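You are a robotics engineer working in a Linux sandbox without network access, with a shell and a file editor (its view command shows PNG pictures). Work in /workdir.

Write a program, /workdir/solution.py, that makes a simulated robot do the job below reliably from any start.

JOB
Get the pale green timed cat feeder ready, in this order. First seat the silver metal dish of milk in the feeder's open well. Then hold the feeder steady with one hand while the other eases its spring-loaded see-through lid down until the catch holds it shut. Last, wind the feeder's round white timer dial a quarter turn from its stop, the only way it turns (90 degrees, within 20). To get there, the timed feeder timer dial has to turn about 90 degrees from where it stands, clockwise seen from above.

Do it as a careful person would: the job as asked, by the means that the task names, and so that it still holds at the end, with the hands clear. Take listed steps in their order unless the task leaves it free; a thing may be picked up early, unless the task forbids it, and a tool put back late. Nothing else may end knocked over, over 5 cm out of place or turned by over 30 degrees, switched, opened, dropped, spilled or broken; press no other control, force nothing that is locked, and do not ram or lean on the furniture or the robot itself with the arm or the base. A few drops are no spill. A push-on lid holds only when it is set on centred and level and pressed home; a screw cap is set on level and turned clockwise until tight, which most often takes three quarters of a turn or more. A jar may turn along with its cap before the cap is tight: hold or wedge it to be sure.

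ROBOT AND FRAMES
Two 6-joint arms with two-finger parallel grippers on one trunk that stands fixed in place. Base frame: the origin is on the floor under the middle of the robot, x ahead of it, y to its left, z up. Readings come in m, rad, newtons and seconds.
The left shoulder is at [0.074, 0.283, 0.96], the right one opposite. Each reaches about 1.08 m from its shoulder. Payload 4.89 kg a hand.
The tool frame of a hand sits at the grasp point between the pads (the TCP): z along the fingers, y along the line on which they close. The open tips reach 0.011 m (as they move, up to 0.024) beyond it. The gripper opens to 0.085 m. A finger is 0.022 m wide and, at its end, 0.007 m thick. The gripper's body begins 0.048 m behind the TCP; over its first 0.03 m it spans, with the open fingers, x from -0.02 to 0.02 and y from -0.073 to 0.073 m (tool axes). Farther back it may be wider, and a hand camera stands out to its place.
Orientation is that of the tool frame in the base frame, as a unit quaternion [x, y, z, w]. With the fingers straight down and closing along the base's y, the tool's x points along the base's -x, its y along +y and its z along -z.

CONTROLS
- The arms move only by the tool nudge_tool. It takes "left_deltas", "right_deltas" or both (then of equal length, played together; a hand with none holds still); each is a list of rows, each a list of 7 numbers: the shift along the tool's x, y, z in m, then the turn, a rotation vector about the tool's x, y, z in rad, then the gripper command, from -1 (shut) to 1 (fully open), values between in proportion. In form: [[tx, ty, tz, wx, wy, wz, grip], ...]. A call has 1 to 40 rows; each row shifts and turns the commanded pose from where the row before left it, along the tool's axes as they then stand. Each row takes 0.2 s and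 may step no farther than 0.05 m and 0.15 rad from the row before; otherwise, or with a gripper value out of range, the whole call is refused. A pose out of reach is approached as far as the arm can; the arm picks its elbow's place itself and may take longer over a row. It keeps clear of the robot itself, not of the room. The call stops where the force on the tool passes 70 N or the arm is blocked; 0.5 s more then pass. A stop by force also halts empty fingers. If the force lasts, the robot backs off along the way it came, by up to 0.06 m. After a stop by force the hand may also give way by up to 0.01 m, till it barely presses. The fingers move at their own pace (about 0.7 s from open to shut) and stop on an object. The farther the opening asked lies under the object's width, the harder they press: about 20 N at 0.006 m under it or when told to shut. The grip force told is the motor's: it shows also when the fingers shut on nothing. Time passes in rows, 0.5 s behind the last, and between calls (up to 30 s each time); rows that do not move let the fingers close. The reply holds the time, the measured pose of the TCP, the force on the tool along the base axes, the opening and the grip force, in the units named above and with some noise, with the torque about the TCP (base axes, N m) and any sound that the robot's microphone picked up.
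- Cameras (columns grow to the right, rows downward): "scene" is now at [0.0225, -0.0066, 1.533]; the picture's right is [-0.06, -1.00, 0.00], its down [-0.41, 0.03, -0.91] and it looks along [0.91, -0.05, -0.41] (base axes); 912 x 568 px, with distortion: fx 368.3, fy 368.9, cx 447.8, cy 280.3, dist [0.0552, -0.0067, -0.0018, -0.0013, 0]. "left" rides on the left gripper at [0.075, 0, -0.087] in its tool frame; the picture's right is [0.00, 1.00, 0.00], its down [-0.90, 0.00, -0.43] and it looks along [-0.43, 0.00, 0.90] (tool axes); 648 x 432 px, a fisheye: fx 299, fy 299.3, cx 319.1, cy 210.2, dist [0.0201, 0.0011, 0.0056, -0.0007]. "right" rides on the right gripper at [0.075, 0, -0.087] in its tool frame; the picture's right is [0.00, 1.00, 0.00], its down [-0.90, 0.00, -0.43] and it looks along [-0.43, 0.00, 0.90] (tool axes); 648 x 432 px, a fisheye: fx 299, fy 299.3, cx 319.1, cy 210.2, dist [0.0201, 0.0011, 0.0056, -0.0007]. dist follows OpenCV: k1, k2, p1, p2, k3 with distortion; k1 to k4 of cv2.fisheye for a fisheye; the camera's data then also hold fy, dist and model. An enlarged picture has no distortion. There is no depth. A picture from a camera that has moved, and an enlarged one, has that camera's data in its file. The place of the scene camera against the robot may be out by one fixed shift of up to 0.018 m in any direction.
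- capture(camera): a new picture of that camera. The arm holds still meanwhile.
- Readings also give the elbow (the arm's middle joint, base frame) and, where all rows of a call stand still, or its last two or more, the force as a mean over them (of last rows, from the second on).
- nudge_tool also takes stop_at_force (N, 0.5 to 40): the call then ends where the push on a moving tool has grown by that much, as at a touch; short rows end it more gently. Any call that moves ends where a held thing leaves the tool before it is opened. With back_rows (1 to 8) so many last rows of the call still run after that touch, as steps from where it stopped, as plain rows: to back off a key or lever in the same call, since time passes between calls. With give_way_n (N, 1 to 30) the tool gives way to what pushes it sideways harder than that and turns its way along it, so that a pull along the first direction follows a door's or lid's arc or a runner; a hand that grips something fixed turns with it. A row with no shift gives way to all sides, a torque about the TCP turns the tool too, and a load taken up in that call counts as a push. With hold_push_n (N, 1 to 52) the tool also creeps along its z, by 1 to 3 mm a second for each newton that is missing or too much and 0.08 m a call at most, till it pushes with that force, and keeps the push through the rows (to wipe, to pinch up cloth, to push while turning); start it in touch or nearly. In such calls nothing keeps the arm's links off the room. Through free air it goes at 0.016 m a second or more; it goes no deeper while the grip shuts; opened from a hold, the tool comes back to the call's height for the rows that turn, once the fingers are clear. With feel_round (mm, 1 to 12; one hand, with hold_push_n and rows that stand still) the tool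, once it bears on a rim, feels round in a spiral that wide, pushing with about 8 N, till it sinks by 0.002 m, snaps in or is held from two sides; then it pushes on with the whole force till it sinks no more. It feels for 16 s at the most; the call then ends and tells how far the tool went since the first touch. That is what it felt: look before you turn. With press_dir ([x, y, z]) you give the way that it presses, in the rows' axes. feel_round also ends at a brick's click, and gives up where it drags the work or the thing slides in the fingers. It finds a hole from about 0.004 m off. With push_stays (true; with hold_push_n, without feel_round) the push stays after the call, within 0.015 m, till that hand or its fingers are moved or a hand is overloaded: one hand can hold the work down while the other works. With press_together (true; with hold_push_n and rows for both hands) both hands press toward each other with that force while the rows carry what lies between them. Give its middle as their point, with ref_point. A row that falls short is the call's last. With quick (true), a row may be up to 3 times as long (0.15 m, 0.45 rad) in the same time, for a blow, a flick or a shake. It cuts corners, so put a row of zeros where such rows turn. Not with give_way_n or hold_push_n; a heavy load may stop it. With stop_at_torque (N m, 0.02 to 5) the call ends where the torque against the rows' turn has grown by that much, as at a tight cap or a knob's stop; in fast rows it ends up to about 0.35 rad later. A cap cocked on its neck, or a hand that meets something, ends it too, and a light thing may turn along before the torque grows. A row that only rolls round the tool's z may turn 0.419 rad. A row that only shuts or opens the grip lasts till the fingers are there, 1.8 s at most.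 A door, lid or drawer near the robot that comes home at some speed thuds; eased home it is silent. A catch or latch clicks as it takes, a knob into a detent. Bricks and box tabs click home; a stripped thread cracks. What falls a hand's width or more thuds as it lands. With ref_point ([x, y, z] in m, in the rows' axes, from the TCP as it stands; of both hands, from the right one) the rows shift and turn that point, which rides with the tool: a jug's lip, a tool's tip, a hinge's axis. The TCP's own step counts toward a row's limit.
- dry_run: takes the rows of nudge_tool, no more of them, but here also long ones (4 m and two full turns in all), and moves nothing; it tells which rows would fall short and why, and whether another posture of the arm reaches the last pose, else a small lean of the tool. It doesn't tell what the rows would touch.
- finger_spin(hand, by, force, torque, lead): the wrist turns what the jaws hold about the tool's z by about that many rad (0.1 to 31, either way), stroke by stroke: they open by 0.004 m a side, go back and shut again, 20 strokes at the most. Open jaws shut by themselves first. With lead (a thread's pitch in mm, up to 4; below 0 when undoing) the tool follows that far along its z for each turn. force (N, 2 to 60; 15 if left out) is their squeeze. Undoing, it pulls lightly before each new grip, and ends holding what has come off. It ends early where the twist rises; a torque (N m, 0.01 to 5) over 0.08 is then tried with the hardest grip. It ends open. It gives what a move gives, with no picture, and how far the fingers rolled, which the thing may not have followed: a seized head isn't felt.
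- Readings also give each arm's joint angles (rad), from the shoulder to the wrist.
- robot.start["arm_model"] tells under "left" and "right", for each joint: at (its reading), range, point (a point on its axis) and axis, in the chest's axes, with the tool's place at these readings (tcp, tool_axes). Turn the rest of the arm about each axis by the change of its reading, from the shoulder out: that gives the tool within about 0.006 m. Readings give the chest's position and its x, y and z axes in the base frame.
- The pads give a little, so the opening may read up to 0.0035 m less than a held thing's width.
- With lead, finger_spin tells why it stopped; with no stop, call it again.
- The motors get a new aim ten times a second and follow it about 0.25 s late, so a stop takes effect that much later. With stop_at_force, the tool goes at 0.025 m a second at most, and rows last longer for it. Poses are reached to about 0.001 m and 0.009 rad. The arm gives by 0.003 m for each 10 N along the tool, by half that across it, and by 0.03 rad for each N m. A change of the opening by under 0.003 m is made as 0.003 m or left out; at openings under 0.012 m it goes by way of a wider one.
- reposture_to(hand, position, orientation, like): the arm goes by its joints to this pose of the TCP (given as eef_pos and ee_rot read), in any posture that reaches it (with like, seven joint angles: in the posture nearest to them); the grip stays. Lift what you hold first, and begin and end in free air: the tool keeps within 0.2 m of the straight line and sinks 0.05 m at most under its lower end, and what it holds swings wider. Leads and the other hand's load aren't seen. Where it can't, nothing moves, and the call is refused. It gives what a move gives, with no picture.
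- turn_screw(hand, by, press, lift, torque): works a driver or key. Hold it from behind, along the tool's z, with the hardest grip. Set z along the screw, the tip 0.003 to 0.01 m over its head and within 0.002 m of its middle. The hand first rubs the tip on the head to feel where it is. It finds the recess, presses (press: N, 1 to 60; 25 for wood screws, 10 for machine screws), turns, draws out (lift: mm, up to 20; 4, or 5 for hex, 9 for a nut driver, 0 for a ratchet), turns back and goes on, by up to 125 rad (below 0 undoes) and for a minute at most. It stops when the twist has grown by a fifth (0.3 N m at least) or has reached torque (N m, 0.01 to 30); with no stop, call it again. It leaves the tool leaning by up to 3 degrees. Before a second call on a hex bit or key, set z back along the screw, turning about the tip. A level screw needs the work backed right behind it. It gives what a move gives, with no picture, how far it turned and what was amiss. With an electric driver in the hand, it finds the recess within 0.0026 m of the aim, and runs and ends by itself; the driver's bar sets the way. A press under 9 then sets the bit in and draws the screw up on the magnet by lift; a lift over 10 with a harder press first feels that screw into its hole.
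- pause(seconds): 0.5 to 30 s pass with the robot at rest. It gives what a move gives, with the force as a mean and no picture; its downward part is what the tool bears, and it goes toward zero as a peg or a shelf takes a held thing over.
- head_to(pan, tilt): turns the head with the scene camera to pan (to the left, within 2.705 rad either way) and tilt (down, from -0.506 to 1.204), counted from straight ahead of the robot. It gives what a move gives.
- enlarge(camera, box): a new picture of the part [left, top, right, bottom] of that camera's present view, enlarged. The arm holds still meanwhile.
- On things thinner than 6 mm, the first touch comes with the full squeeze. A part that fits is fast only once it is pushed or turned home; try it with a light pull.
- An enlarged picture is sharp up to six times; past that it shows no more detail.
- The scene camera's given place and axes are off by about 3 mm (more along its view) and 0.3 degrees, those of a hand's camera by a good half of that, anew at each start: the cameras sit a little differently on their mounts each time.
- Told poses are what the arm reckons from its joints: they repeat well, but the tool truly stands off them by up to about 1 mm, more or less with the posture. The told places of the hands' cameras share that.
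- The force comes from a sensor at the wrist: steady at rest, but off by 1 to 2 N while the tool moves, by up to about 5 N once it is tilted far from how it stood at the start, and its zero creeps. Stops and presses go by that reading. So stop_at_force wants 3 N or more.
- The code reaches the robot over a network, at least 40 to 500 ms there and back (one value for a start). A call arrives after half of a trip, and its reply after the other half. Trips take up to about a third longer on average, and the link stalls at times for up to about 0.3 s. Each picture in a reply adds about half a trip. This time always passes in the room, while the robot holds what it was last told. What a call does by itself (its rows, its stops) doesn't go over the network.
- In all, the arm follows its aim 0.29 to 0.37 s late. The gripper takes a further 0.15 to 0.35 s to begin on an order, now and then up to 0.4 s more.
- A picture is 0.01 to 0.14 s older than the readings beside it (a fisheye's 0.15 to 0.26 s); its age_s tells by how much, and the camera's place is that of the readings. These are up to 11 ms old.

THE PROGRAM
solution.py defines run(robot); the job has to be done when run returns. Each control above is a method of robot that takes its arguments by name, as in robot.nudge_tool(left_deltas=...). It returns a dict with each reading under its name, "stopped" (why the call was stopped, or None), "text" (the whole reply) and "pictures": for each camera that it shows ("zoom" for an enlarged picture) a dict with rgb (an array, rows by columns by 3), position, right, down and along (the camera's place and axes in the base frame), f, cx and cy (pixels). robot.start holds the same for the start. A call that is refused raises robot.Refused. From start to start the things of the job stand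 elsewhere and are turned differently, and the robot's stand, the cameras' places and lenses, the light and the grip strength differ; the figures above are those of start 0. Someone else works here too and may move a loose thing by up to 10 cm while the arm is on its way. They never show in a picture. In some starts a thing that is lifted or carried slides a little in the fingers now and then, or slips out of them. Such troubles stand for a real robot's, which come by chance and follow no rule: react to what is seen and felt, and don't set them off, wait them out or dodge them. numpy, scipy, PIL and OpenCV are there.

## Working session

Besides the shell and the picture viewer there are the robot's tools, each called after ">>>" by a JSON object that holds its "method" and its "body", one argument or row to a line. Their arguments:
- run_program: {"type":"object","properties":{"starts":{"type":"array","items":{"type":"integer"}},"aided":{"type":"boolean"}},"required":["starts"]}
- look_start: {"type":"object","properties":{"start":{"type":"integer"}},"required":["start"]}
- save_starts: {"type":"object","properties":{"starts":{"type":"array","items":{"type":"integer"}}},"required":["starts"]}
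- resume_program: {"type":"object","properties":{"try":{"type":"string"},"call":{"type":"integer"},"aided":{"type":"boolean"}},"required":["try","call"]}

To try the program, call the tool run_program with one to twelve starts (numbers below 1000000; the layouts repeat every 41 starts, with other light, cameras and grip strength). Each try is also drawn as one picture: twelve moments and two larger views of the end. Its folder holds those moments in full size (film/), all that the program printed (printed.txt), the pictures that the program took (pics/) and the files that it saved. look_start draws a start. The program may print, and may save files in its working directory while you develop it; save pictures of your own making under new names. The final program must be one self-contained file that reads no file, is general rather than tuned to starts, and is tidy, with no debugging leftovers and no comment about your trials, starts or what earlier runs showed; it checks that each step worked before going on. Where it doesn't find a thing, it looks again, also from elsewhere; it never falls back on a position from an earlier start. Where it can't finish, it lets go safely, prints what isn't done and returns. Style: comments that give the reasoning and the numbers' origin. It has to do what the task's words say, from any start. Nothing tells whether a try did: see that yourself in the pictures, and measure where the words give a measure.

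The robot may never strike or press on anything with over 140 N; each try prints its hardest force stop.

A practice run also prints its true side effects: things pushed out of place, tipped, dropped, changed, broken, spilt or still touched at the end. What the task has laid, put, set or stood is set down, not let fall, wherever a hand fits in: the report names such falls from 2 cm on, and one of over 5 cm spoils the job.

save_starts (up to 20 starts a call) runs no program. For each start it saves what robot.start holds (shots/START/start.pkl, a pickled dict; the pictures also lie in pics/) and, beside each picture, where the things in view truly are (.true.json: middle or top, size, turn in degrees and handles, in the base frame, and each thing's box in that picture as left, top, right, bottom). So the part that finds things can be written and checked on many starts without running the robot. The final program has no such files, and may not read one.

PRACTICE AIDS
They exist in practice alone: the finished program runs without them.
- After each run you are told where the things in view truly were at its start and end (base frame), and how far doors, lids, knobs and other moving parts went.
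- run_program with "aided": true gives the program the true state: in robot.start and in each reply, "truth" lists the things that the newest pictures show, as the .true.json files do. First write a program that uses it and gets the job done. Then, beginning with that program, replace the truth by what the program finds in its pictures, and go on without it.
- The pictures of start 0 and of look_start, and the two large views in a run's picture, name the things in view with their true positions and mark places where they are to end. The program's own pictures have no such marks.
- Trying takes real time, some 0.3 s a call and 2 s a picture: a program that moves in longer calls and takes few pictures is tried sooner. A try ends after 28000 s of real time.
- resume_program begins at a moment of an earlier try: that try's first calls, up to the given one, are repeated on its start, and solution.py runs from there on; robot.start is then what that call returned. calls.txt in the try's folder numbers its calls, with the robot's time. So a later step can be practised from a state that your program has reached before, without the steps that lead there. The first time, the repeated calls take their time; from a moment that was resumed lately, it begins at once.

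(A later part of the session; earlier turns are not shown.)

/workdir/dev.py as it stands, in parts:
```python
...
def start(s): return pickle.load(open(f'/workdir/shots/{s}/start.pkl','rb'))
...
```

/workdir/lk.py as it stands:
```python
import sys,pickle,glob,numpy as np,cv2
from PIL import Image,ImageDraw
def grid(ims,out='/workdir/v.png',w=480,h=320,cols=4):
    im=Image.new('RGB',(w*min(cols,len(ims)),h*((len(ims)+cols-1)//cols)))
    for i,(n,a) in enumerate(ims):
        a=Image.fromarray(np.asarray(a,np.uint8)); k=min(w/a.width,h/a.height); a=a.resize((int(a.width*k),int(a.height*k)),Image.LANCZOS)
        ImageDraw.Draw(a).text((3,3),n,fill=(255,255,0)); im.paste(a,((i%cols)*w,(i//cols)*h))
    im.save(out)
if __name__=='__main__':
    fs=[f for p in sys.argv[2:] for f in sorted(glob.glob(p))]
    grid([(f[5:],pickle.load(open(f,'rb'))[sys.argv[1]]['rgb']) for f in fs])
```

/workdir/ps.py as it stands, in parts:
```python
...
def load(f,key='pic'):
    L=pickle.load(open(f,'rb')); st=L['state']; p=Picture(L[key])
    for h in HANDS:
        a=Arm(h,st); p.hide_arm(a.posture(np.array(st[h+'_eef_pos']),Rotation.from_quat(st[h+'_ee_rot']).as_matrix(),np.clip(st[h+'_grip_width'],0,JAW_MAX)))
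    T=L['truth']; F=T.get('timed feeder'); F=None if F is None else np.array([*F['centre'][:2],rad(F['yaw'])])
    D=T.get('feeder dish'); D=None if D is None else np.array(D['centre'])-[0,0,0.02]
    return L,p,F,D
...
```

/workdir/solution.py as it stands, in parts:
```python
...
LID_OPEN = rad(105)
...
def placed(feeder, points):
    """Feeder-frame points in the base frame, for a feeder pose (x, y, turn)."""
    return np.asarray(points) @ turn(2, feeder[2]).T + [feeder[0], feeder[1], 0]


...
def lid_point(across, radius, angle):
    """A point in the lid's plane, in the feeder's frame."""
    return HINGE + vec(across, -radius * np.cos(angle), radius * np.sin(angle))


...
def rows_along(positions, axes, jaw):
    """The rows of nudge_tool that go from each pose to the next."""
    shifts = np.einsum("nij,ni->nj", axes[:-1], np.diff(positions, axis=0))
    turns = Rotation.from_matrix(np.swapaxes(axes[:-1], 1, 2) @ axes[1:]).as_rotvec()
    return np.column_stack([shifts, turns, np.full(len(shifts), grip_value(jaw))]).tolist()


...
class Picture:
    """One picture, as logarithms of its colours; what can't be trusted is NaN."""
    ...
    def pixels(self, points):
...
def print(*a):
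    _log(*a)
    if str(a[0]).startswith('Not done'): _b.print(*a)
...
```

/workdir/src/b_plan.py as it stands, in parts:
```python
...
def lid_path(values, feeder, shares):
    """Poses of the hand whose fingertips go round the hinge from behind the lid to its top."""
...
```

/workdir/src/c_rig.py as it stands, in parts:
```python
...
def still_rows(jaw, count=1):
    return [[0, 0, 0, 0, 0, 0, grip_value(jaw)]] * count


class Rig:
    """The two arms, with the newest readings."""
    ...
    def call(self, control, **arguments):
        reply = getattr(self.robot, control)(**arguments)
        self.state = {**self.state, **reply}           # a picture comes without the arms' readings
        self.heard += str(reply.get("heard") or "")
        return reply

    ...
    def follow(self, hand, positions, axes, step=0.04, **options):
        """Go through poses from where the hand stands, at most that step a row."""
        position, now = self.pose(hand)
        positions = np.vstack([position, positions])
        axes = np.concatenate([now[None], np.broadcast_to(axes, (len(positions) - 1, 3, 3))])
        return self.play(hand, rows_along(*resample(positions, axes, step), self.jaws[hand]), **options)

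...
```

```bash
cd /workdir && grep -E "FAIL|STOP|!!!|Not done" runs/012*/log.txt | cut -c1-220; grep "SEE dish" runs/012*/log.txt | cut -c10-200 | sed 's/vs true None//'; cat runs/012_start22/log.txt | cut -c1-200
```

```text
start13/log.txt:   SEE dish 3 right ok [ 0.849 -0.274  0.817] vs belief [ 5.6 -0.7 -0.8]  tilt [ 0.1 -0.1] share 1.00 n 35
start13/log.txt:   SEE dish 5 right ok [ 0.946 -0.003  0.887] vs belief [-0.1  0.6  5.3]  tilt [-1.1 -1.5] share 0.84 n 21
start13/log.txt:   SEE dish 7 right ok [ 0.955 -0.005  0.809] vs belief [ 4.4 -0.6 -4.1]  tilt [-0.5 -1.1] share 1.00 n 34
start14/log.txt:   SEE dish 3 left ok [ 0.794 -0.094  0.815] vs belief [-0.2 -3.  -3.3]  tilt [-0.7 -0.4] share 0.97 n 34
start14/log.txt:   SEE dish 5 left ok [0.843 0.163 0.884] vs belief [-2.7 -1.7  2.3]  tilt [-2.6 -1.9] share 1.00 n 23
start14/log.txt:   SEE dish 7 left ok [0.84  0.162 0.808] vs belief [-3.6  0.1 -2.4]  tilt [-0.2  0.3] share 1.00 n 34
start15/log.txt:   SEE dish 3 left ok [ 0.847 -0.091  0.816] vs belief [ 3.7  3.9 -2.4]  tilt [-0.  0.] share 1.00 n 35
start15/log.txt:   SEE dish 5 left ok [0.893 0.189 0.886] vs belief [-1.3 -0.3  3.6]  tilt [ 2.2 -2.3] share 1.00 n 25
start15/log.txt:   SEE dish 7 left ok [0.897 0.191 0.808] vs belief [ 0.3 -0.7 -5.2]  tilt [ 0.2 -0.2] share 1.00 n 35
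start16/log.txt:   SEE dish 3 left ok [ 0.8   -0.098  0.818] vs belief [ 5.7  7.5 -0. ]  tilt [ 0.3 -0.1] share 1.00 n 34
start16/log.txt:   SEE dish 5 left ok [0.954 0.192 0.886] vs belief [-0.6  3.3  2.9]  tilt [-0.  -2.4] share 0.96 n 24
start16/log.txt:   SEE dish 7 left ok [0.959 0.197 0.812] vs belief [1.8 3.2 0.5]  tilt [-0.8  0. ] share 1.00 n 34
start17/log.txt:   SEE dish 3 right ok [ 0.846 -0.153  0.815] vs belief [-0.  -0.1 -2.9]  tilt [ 0.7 -0.4] share 0.97 n 34
start17/log.txt:   SEE dish 5 right ok [0.812 0.199 0.885] vs belief [-0.4 -0.   2.5]  tilt [ 2.7 -1.5] share 1.00 n 23
start17/log.txt:   SEE dish 7 right ok [0.81  0.2   0.809] vs belief [-0.8 -0.8  0.2]  tilt [-0.1 -0.1] share 1.00 n 35
start18/log.txt:   SEE dish 3 right ok [ 0.845 -0.266  0.818] vs belief [-1.3  0.8  0.3]  tilt [ 0.  -0.5] share 1.00 n 35
start18/log.txt:   SEE dish 5 right ok [0.892 0.118 0.88 ] vs belief [-1.9  1.4 -2. ]  tilt [-1.5 -0. ] share 0.96 n 25
start18/log.txt:   SEE dish 7 right ok [0.892 0.121 0.812] vs belief [ 1.4  0.2 -8.2]  tilt [-0.2 -0.3] share 1.00 n 35
start19/log.txt:   SEE dish 3 right ok [ 0.795 -0.078  0.818] vs belief [ 3.3  6.1 -0. ]  tilt [0.2 0.2] share 1.00 n 35
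start19/log.txt:   SEE dish 5 right ok [0.76  0.189 0.882] vs belief [-1.6 -2.   2.2]  tilt [ 0.2 -1.5] share 0.96 n 23
start19/log.txt:   SEE dish 7 right ok [0.761 0.193 0.81 ] vs belief [-0.7 -0.8 -0.9]  tilt [-0.2 -0. ] share 1.00 n 34
start20/log.txt:   SEE dish 3 right ok [ 0.792 -0.199  0.817] vs belief [ 4.9  3.6 -1.3]  tilt [ 0.1 -0.4] share 1.00 n 35
start20/log.txt:   SEE dish 5 right ok [0.866 0.07  0.888] vs belief [-4.   0.7  5.4]  tilt [ 0.1 -1.6] share 1.00 n 22
start20/log.txt:   SEE dish 7 right ok [0.871 0.072 0.81 ] vs belief [-1.4  1.3 -0. ]  tilt [-0.  -0.8] share 1.00 n 34
start22/log.txt:   SEE dish 3 right ok [ 0.943 -0.149  0.815] vs belief [ 1.   6.8 -3.5]  tilt [-0.2 -0.8] share 1.00 n 35
start22/log.txt:   SEE dish 5 right ok [0.834 0.102 0.883] vs belief [-4.   4.2  2.1]  tilt [ 4.5 -1. ] share 0.84 n 21
start22/log.txt:   SEE dish 7 right ok [0.837 0.099 0.809] vs belief [-0.7 -0.7 -3.8]  tilt [-0.2  0.1] share 1.00 n 35
start23/log.txt:   SEE dish 3 left ok [ 0.798 -0.096  0.819] vs belief [6.2 0.8 1.2]  tilt [-0.3  0.1] share 1.00 n 35
start23/log.txt:   SEE dish 5 left ok [0.842 0.14  0.885] vs belief [1.  1.4 3.2]  tilt [-1.5 -1.3] share 1.00 n 24
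start23/log.txt:   SEE dish 7 left ok [0.846 0.141 0.814] vs belief [-0.4  1.1  1.9]  tilt [ 0.5 -0.3] share 1.00 n 34
2.1 travel<park l 7 [0.45 0.4  1.15] w 0.0851 F [0.3, 1.5, 0.5] Fo [0.3, -0.1, 0.6]  
4.5 travel<park r 8 [ 0.45 -0.4   1.15] w 0.0851 F [0.9, 1.1, 1.1] Fo [0.1, 1.5, 0.0]  
   SEE survey (array([0.725, 0.25 ]), array([0.876, 0.096, 1.932]), array([ 0.944, -0.169,  0.818])) None
10.8 travel<view l 15 [0.824 0.117 1.061] w 0.0851 F [0.0, 2.1, 0.6] Fo [0.9, 1.6, 0.8]  
   SEE feeder 1 left ok [0.874 0.109 1.93 ] vs belief [-2.  12.7 -0.1] vs true None share 0.96 firm 10.6 n 68
15.2 travel<park l 15 [0.448 0.398 1.151] w 0.0851 F [0.6, 2.0, 0.8] Fo [1.0, 1.7, 0.3]  
   plan ('right', 1, 0) (1.76, 0.44, array([ 3.279,  4.412, -0.235,  0.685, -0.107,  0.049,  0.045,  0.048,  0.017]))
19.5 set_jaw<travel r 1 [ 0.45 -0.4   1.15] w 0.0301 F [1.0, 1.6, 0.3] Fo [0.6, 1.7, 0.8]  
23.5 travel<take_dish r 16 [ 0.863 -0.186  0.924] w 0.0301 F [0.5, 1.0, 1.2] Fo [-0.1, 2.3, 0.1]  
   SEE feeder 2 scene ok [0.875 0.109 1.935] vs belief [1.2 0.2 0.3] vs true None share 0.92 firm 10.2 n 72
   SEE dish 3 right ok [ 0.943 -0.149  0.815] vs belief [ 1.   6.8 -3.5] vs true None tilt [-0.2 -0.8] share 1.00 n 35
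25.9 take_dish<seat_dish r 4 [ 0.872 -0.172  0.891] w 0.0301 F [0.8, 1.0, 1.0] Fo [0.1, 2.1, 0.0]  
28.4 take_dish<seat_dish r 9 [ 0.882 -0.161  0.855] w 0.0301 F [0.8, 0.6, 1.3] Fo [0.1, 2.0, 0.1]  
29.8 set_jaw<take_dish r 1 [ 0.882 -0.161  0.855] w 0.0051 F [0.7, 1.1, 1.0] Fo [0.0, 1.9, 0.4]  
31.5 bring_dish<seat_dish r 5 [ 0.881 -0.161  0.88 ] w 0.0051 F [1.7, 0.9, -0.5] Fo [0.2, 1.9, 0.4]  
35.3 bring_dish<seat_dish r 15 [0.822 0.037 0.922] w 0.0051 F [1.1, -0.2, -0.1] Fo [-0.2, 1.9, 0.0]  
   SEE feeder 4 right ok [0.874 0.112 1.933] vs belief [-0.7  2.7 -0.1] vs true None share 0.92 firm 3.7 n 36
   SEE dish 5 right ok [0.834 0.102 0.883] vs belief [-4.   4.2  2.1] vs true None tilt [ 4.5 -1. ] share 0.84 n 21
37.3 lower_dish<bring_dish r 2 [0.823 0.04  0.922] w 0.0051 F [0.8, -0.6, -0.2] Fo [-0.6, 1.7, -0.4]  
40.7 lower_dish<bring_dish r 13 [0.822 0.04  0.864] w 0.0051 F [0.7, 0.7, 1.0] Fo [-0.7, 1.9, -0.2]  
43.4 lower_dish<bring_dish r 16 [0.823 0.04  0.854] w 0.0051 F [0.5, 0.9, 1.6] Fo [-0.1, 1.9, 0.1] TOUCH 
45.4 set_jaw<release_dish r 1 [0.822 0.04  0.855] w 0.0128 F [-0.7, 0.0, 3.9] Fo [-0.2, 2.1, 0.1]  
47.1 back_off<release_dish r 5 [0.832 0.016 0.919] w 0.0128 F [0.7, 0.2, 0.9] Fo [-0.5, 1.7, 0.0]  
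   SEE feeder 6 right ok [0.874 0.11  1.913] vs belief [-0.2 -1.7 -1.2] vs true None share 0.95 firm 5.2 n 52
   SEE dish 7 right ok [0.837 0.099 0.809] vs belief [-0.7 -0.7 -3.8] vs true None tilt [-0.2  0.1] share 1.00 n 35
   plan left (0.01, 1.0, array([ 0.023, -0.112, -0.536,  0.24 , -1.974,  2.425,  0.05 ,  0.11 ,  0.887,  0.881,  1.034, -0.033,  0.019, -0.008, -0.057,  0.031]))
55.6 travel<park r 21 [ 0.449 -0.399  1.149] w 0.0128 F [1.8, 1.0, 0.9] Fo [-0.1, 2.1, 0.0]  
57.5 set_jaw<travel l 1 [0.448 0.398 1.151] w 0.0 F [-0.4, 1.7, 0.1] Fo [2.0, 1.1, 0.6]  
62.4 travel<hold_feeder l 20 [0.968 0.172 0.925] w 0.0 F [-0.3, 1.1, 1.3] Fo [1.1, 0.8, 1.1]  
   SEE feeder 8 left ok [0.875 0.11  1.939] vs belief [ 1.3 -0.6  1.5] vs true None share 0.93 firm 4.6 n 43
64.3 hold_feeder<shut_lid l 4 [0.969 0.174 0.898] w 0.0 F [0.5, 1.1, 0.3] Fo [1.3, 1.1, 1.1]  
66.8 hold_feeder<shut_lid l 14 [0.967 0.174 0.886] w 0.0 F [0.1, 1.3, 1.8] Fo [0.4, 0.9, 1.3] TOUCH 
68.6 hold_feeder<shut_lid l 5 [0.968 0.173 0.886] w 0.0 F [0.6, 1.4, 8.3] Fo [0.7, 1.1, 1.1]  
69.9 set_jaw<travel r 1 [ 0.449 -0.399  1.149] w 0.0 F [0.5, 1.1, 1.1] Fo [0.1, 1.2, 8.4]  
73.7 travel<ease_lid r 15 [0.625 0.032 0.992] w 0.0 F [2.3, 1.3, 2.1] Fo [0.2, 0.6, 8.5]  
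77.5 ease_lid<shut_lid r 15 [0.659 0.074 0.947] w 0.0 F [1.1, 1.2, 2.7] Fo [-0.2, 0.8, 8.2]  
82.0 ease_lid<shut_lid r 19 [0.866 0.12  0.898] w 0.0 F [2.2, 1.1, 1.4] Fo [0.3, 1.4, 8.3]  {'heard': 'click'}
84.4 ease_lid<shut_lid r 11 [0.867 0.12  0.89 ] w 0.0 F [2.7, 2.6, 4.4] Fo [0.2, 1.2, 8.1] TOUCH 
86.0 ease_lid<shut_lid r 4 [0.869 0.119 0.926] w 0.0 F [1.5, 1.6, 1.0] Fo [0.6, 1.3, 8.3]  
91.9 travel<park r 22 [ 0.45  -0.402  1.148] w 0.0 F [1.4, 1.4, 0.8] Fo [0.4, 1.8, 8.6]  
93.4 shut_lid<<module> l 4 [0.968 0.174 0.921] w 0.0 F [-0.1, 0.6, 0.2] Fo [1.3, 1.3, 0.7]  
   plan left (0.22, 0.95, array([0.536, 0.468]))
97.3 travel<take_dial l 10 [0.96  0.103 0.94 ] w 0.0464 F [0.7, 1.6, 0.8] Fo [2.2, 1.7, 0.7]  
   SEE feeder 9 left ok [0.875 0.109 1.919] vs belief [-0.9 -0.8 -1.1] vs true None share 0.86 firm 2.0 n 44
99.3 take_dial<wind_dial l 4 [0.959 0.1   0.919] w 0.0464 F [1.0, 1.4, 1.1] Fo [2.3, 1.7, 0.6]  
101.5 take_dial<wind_dial l 7 [0.958 0.101 0.889] w 0.0464 F [0.6, 1.5, 0.6] Fo [2.1, 1.7, 0.6]  
103.1 set_jaw<take_dial l 1 [0.958 0.102 0.889] w 0.0282 F [0.0, 3.6, 0.3] Fo [2.0, 1.6, 0.4]  
106.6 wind_dial<<module> l 14 [0.962 0.109 0.889] w 0.0282 F [0.3, -0.1, -0.1] Fo [2.0, 1.2, 0.6]  
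109.0 leave<wind_dial l 5 [0.924 0.122 0.971] w 0.0461 F [-0.8, 1.3, -0.5] Fo [1.2, 0.9, 0.7]  
```

```bash
cd /workdir && cp solution.py sol_debug_v1.py && cut -c1-110 runs/012_start22/calls.txt | sed -n 28,42p; cat src/a_model.py src/b_plan.py src/c_rig.py > solution.py; cat >> solution.py <<'E'
def lid(r):
    return [t.get('now') for t in r.get('truth') or [] if t['name']=='timed feeder lid']
def run(robot):
    import pickle
    st=pickle.load(open('/workdir/shots/22/start.pkl','rb'))
    robot.start={**st,**robot.start}
    rig=Rig(robot); rig.jaws={'left':0,'right':0}
    v=np.array([ 0.023, -0.112, -0.536,  0.24 , -1.974,  2.425,  0.05 ,  0.11 ,  0.887,  0.881,  1.034, -0.033,  0.019, -0.008, -0.057,  0.031]); F=np.array([0.875,0.11,1.939])
    positions, axes = lid_path(v, F, np.linspace(0, 1, 60))
    r=rig.call('capture',camera='scene'); print(r.get('time_s'),lid(r))
    k=25
    rig.follow('right',positions[:k],axes[:k],0.015); print(k,rig.state['time_s'],lid(rig.state))
    while k<50:
        rig.follow('right',positions[k:k+2],axes[k:k+2],0.015); k+=2
        a=lid(rig.state); print(k,rig.state['time_s'],a,rig.state['right_wrist_force'],rig.heard)
        if a and a[0]<54: break
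    for i in range(25):
        r=rig.call('dry_run',right_deltas=still_rows(0)) if 0 else rig.call('capture',camera='right')
        print(r.get('time_s'),lid(r),rig.heard)
        if rig.heard: break
E
```

```text
28 57.5 s nudge_tool
29 62.4 s nudge_tool
30 62.5 s capture
31 64.3 s nudge_tool
32 66.8 s nudge_tool
33 68.6 s nudge_tool
34 69.9 s nudge_tool
35 73.7 s nudge_tool
36 77.5 s nudge_tool
37 82.0 s nudge_tool
38 84.4 s nudge_tool
39 86.0 s nudge_tool
40 91.9 s nudge_tool
41 93.4 s nudge_tool
42 97.3 s nudge_tool
```

>>> {"method": "resume_program", "body": {
  "try": "012_start22",
  "call": 36,
  "aided": true
}}

```text
start 22: the program ran to its end; ended at 92 s after 33 calls; force stops 0; side effects: feeder is still touched; picture: runs/013_start22/film.png
truly, at the start (base frame, m): feeder dish middle [0.942, -0.15, 0.838], turned -90.0 degrees; timed feeder well top [0.839, 0.098, 0.811], turned 111.0 degrees; timed feeder middle [0.876, 0.112, 0.83], turned 111.0 degrees; timed feeder lid middle [0.743, 0.062, 0.942], turned to 105.0 degrees (shut 0.0, open 105.0); timed feeder timer dial middle [0.966, 0.109, 0.872], turned to 0.0 degrees (shut 0.0, open 240.0)
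truly, at the end (base frame, m): feeder dish middle [0.838, 0.098, 0.831], turned -25.0 degrees; timed feeder well top [0.839, 0.098, 0.811], turned 111.0 degrees; timed feeder middle [0.876, 0.112, 0.83], turned 111.0 degrees; timed feeder lid middle [0.809, 0.087, 0.927], turned to 51.1 degrees (shut 0.0, open 105.0); timed feeder timer dial middle [0.966, 0.109, 0.872], turned to 0.0 degrees (shut 0.0, open 240.0); timed feeder catch key middle [0.933, 0.187, 0.863], slid to -0.0 (shut 0.0, open 0.002); kibble jar middle [1.087, -0.1, 0.87], turned -90.0 degrees; food scale middle [0.924, -0.15, 0.809], turned -90.0 degrees; food scale tare button middle [0.838, -0.205, 0.819], slid to -0.0 (shut 0.0, open 0.002); cat basket middle [0.965, 0.615, 0.947], turned -90.0 degrees
truly, parts that move: timed feeder lid turns from 0 (shut) to 105 (open) degrees: 105 at the start, 51.1 to 105 on the way, 51.1 at the end; timed feeder timer dial turns from 0 (shut) to 240 (open) degrees: 0 at the start, 0 to 0 on the way, 0 at the end; timed feeder catch key slides from 0 (shut) to 2 (open) mm: -0 at the start, -0 to -0 on the way, -0 at the end; food scale tare button slides from 0 (shut) to 2 (open) mm: -0 at the start, -0 to -0 on the way, -0 at the end; spinning cat toy power switch turns from 0 (shut) to 24 (open) degrees: -0 at the start, -0 to -0 on the way, -0 at the end; spinning cat toy arm turns from 0 (shut) to 360 (open) degrees: 0 at the start, 0 to 0 on the way, 0 at the end; left cat cabinet door turns from 0 (shut) to 105 (open) degrees: 0 at the start, 0 to 0 on the way, 0 at the end
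None [105.0]
25 80.2 [77.6]
27 81.4 [73.4] [2.3, 1.5, 2.0] 
29 82.5 [69.4] [1.3, 1.8, 1.8] 
31 83.7 [64.4] [1.1, 1.6, 2.3] 
33 84.8 [60.1] [1.9, 1.6, 1.4] 
35 86.0 [56.0] [1.1, 1.4, 1.9] 
37 87.1 [51.4] [1.5, 1.0, 2.3] 
None [51.4] 
None [51.4] 
None [51.4] 
None [51.4] 
None [51.3] 
None [51.3] 
None [51.3] 
None [51.3] 
None [51.3] 
None [51.3] 
None [51.3] 
None [51.3] 
None [51.3] 
None [51.3] 
None [51.2] 
None [51.2] 
None [51.2] 
None [51.2] 
None [51.2] 
None [51.2] 
None [51.2] 
None [51.2] 
None [51.2] 
None [51.2] 
None [51.2]
```

```bash
cd /workdir && python3 - <<'E'
s=open('solution.py').read()
s=s.replace("    k=25\n","    k=35\n").replace("while k<50:","while k<59:").replace("        if a and a[0]<54: break\n","""        b=lid(rig.call('capture',camera='right')); print('  then',b)
        if b[0]<a[0]-0.25: break
""")
open('solution.py','w').write(s)
E
```

```text
(no output)
```

>>> {"method": "resume_program", "body": {
  "try": "012_start22",
  "call": 36,
  "aided": true
}}

```text
start 22: the program ran to its end; ended at 88 s after 31 calls; force stops 0; side effects: feeder is still touched; picture: runs/014_start22/film.png
truly, at the start (base frame, m): feeder dish middle [0.942, -0.15, 0.838], turned -90.0 degrees; timed feeder well top [0.839, 0.098, 0.811], turned 111.0 degrees; timed feeder middle [0.876, 0.112, 0.83], turned 111.0 degrees; timed feeder lid middle [0.743, 0.062, 0.942], turned to 105.0 degrees (shut 0.0, open 105.0); timed feeder timer dial middle [0.966, 0.109, 0.872], turned to 0.0 degrees (shut 0.0, open 240.0)
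truly, at the end (base frame, m): feeder dish middle [0.838, 0.098, 0.831], turned -25.0 degrees; timed feeder well top [0.839, 0.098, 0.811], turned 111.0 degrees; timed feeder middle [0.876, 0.112, 0.83], turned 111.0 degrees; timed feeder lid middle [0.837, 0.098, 0.865], turned to -0.0 degrees (shut 0.0, open 105.0); timed feeder timer dial middle [0.966, 0.109, 0.872], turned to 0.0 degrees (shut 0.0, open 240.0); timed feeder catch key middle [0.933, 0.187, 0.863], slid to -0.0 (shut 0.0, open 0.002); kibble jar middle [1.087, -0.1, 0.87], turned -90.0 degrees; food scale middle [0.924, -0.15, 0.809], turned -90.0 degrees; food scale tare button middle [0.838, -0.205, 0.819], slid to -0.0 (shut 0.0, open 0.002); cat basket middle [0.965, 0.615, 0.947], turned -90.0 degrees
truly, parts that move: timed feeder lid turns from 0 (shut) to 105 (open) degrees: 105 at the start, -0 to 105 on the way, -0 at the end; timed feeder timer dial turns from 0 (shut) to 240 (open) degrees: 0 at the start, 0 to 0 on the way, 0 at the end; timed feeder catch key slides from 0 (shut) to 2 (open) mm: -0 at the start, -0 to -0 on the way, -0 at the end; food scale tare button slides from 0 (shut) to 2 (open) mm: -0 at the start, -0 to -0 on the way, -0 at the end
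None [105.0]
35 80.8 [55.9]
37 82.0 [51.0] [1.4, 0.5, 0.8] 
  then [51.0]
39 83.3 [34.2] [1.6, 0.9, 1.7] 
  then [21.2]
None [0.2] 
None [-0.0] 
None [-0.0] 
None [-0.0] 
None [-0.0] 
None [-0.0] 
None [-0.0] 
None [-0.0] 
None [-0.0] 
None [-0.0] 
None [-0.0] 
None [-0.0] 
None [-0.0] 
None [-0.0] 
None [-0.0] 
None [-0.0] 
None [-0.0] 
None [-0.0] 
None [-0.0] 
None [-0.0] 
None [-0.0] 
None [-0.0] 
None [-0.0] 
None [-0.0] 
None [-0.0]
```

```bash
cd /workdir && tail -32 runs/014_start22/calls.txt | tr '\n' ';'
```

```text
36 77.5 s nudge_tool;37 77.6 s capture;38 80.8 s nudge_tool;39 82.0 s nudge_tool;40 82.1 s capture;41 83.3 s nudge_tool;42 83.4 s capture;43 83.6 s capture;44 83.7 s capture;45 83.9 s capture;46 84.1 s capture;47 84.3 s capture;48 84.5 s capture;49 84.6 s capture;50 84.8 s capture;51 85.0 s capture;52 85.2 s capture;53 85.3 s capture;54 85.5 s capture;55 85.7 s capture;56 85.8 s capture;57 86.0 s capture;58 86.3 s capture;59 86.4 s capture;60 86.6 s capture;61 86.8 s capture;62 87.0 s capture;63 87.1 s capture;64 87.3 s capture;65 87.5 s capture;66 87.7 s capture;67 87.8 s capture;
```

```bash
cd /workdir && python3 - <<'E'
s=open('solution.py').read()
s=s[:s.index("    k=35\n")]+'''    k=25
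    rig.follow('right',positions[:k],axes[:k],0.015); print(k,rig.state['time_s'],lid(rig.state))
    idx=[24,34,46,52]
    r=rig.call('nudge_tool',right_deltas=rows_along(positions[idx],axes[idx],0),quick=True)
    print(r['text'][:1500]); print(lid(r),r.get('heard'))
    print([t for t in r['truth'] if 'lid' in t['name']])
'''
open('solution.py','w').write(s)
E
```

```text
(no output)
```

>>> {"method": "resume_program", "body": {
  "try": "012_start22",
  "call": 36,
  "aided": true
}}

```text
start 22: the program ran to its end; ended at 82 s after 3 calls; force stops 0; side effects: feeder is still touched; picture: runs/015_start22/film.png
truly, at the start (base frame, m): feeder dish middle [0.942, -0.15, 0.838], turned -90.0 degrees; timed feeder well top [0.839, 0.098, 0.811], turned 111.0 degrees; timed feeder middle [0.876, 0.112, 0.83], turned 111.0 degrees; timed feeder lid middle [0.743, 0.062, 0.942], turned to 105.0 degrees (shut 0.0, open 105.0); timed feeder timer dial middle [0.966, 0.109, 0.872], turned to 0.0 degrees (shut 0.0, open 240.0)
truly, at the end (base frame, m): feeder dish middle [0.838, 0.098, 0.831], turned -25.0 degrees; timed feeder well top [0.839, 0.098, 0.811], turned 111.0 degrees; timed feeder middle [0.876, 0.112, 0.83], turned 111.0 degrees; timed feeder lid middle [0.837, 0.098, 0.865], turned to -0.0 degrees (shut 0.0, open 105.0); timed feeder timer dial middle [0.966, 0.109, 0.872], turned to 0.0 degrees (shut 0.0, open 240.0); timed feeder catch key middle [0.933, 0.187, 0.863], slid to -0.0 (shut 0.0, open 0.002); kibble jar middle [1.087, -0.1, 0.87], turned -90.0 degrees; food scale middle [0.924, -0.15, 0.809], turned -90.0 degrees; food scale tare button middle [0.838, -0.205, 0.819], slid to -0.0 (shut 0.0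, open 0.002); cat basket middle [0.965, 0.615, 0.947], turned -90.0 degrees
truly, parts that move: timed feeder lid turns from 0 (shut) to 105 (open) degrees: 105 at the start, -0 to 105 on the way, -0 at the end; timed feeder timer dial turns from 0 (shut) to 240 (open) degrees: 0 at the start, 0 to 0 on the way, 0 at the end; timed feeder catch key slides from 0 (shut) to 2 (open) mm: -0 at the start, -0 to -0 on the way, -0 at the end; food scale tare button slides from 0 (shut) to 2 (open) mm: -0 at the start, -0 to -0 on the way, -0 at the end
None [105.0]
25 80.2 [77.6]
time_s: 81.6
left_eef_pos: [0.9678, 0.1734, 0.8862]
left_ee_rot: [-0.654, 0.747, -0.117, 0.037]
left_wrist_force: [-0.5, 0.6, 7.0]
left_still pressing with: 8
left_wrist_torque: [-0.09, 0.11, -0.01]
left_grip_width: 0.0
left_grip_force: 17.0
left_joint angles: [0.094, 1.143, 0.0, 0.524, 1.888, 1.464, 1.545]
left_elbow: [0.444, 0.3769, 1.136]
right_eef_pos: [0.8552, 0.1211, 0.9209]
right_ee_rot: [0.081, 0.91, 0.336, 0.228]
right_wrist_force: [1.7, 1.4, 1.3]
right_wrist_torque: [-0.21, 0.22, 0.01]
right_grip_width: 0.0
right_grip_force: 17.2
right_joint angles: [0.363, 0.998, 0.0, 1.037, 2.801, 1.192, 0.693]
right_elbow: [0.392, -0.287, 1.19]
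right joints allow a turn about the tool's z of: [2.269, -3.665]
chest position: [-0.0002, 0.0001, 0.96]
chest axes: [[1.0, 0.0001, 0.0002], [-0.0001, 1.0, 0.0], [-0.0002, 0.0, 1.0]]
head pan, tilt: [0.052, 0.599]
heard: click
[-0.0] click
[{'name': 'timed feeder lid', 'centre': [0.837, 0.098, 0.865], 'handles': [[0.863, 0.202, 0.865]], 'moves': 'turns', 'axis': [0.36, -0.93, 0.0], 'pivot': [0.763, 0.069, 0.865], 'now': -0.0, 'shut_open': [0.0, 105.0]}]
```

```bash
cd /workdir && cp sol_debug_v1.py solution.py && cat > o_lid.py <<'E'
from ps import *
ims=[]
def patch(L,F,fn,g1,g2):
    p=Picture(L['pic']); X,Y=np.meshgrid(g1,g2)
    uv=p.pixels(placed(F,fn(X,Y))).astype(np.float32)
    im=cv2.remap(L['pic']['rgb'],uv[...,0],uv[...,1],cv2.INTER_CUBIC)
    for i,x in enumerate(g1):
        if abs(x*100-round(x*100))<1e-6: cv2.line(im,(i,0),(i,8),(255,0,0),1); cv2.putText(im,str(round(x*100)),(i-6,22),0,0.35,(255,0,0),1)
    for i,x in enumerate(g2):
        if abs(x*100-round(x*100))<1e-6: cv2.line(im,(0,i),(8,i),(255,0,0),1); cv2.putText(im,str(round(x*100)),(10,i+4),0,0.35,(255,0,0),1)
    return im
g=np.arange(-480,480)*0.00025
for f in ('runs/011_start11/look_01*','runs/011_start9/look_01*','runs/010_start2/look_01*'):
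    L,p,F,D=load(glob.glob(f)[0]); ims.append((f,patch(L,F,lambda X,Y:lid_point(X,Y,LID_OPEN),g,np.arange(760,120,-1)*0.00025)))
for f in ('runs/011_start3/look_10*','runs/011_start7/look_12*','runs/010_start8/look_08*'):
    L,p,F,D=load(glob.glob(f)[0]); ims.append((f,patch(L,F,lambda X,Y:lid_point(X,Y,0),g,np.arange(760,120,-1)*0.00025)))
grid(ims,w=960,h=640,cols=2)
E
python3 o_lid.py
```

```text
(no output)
```

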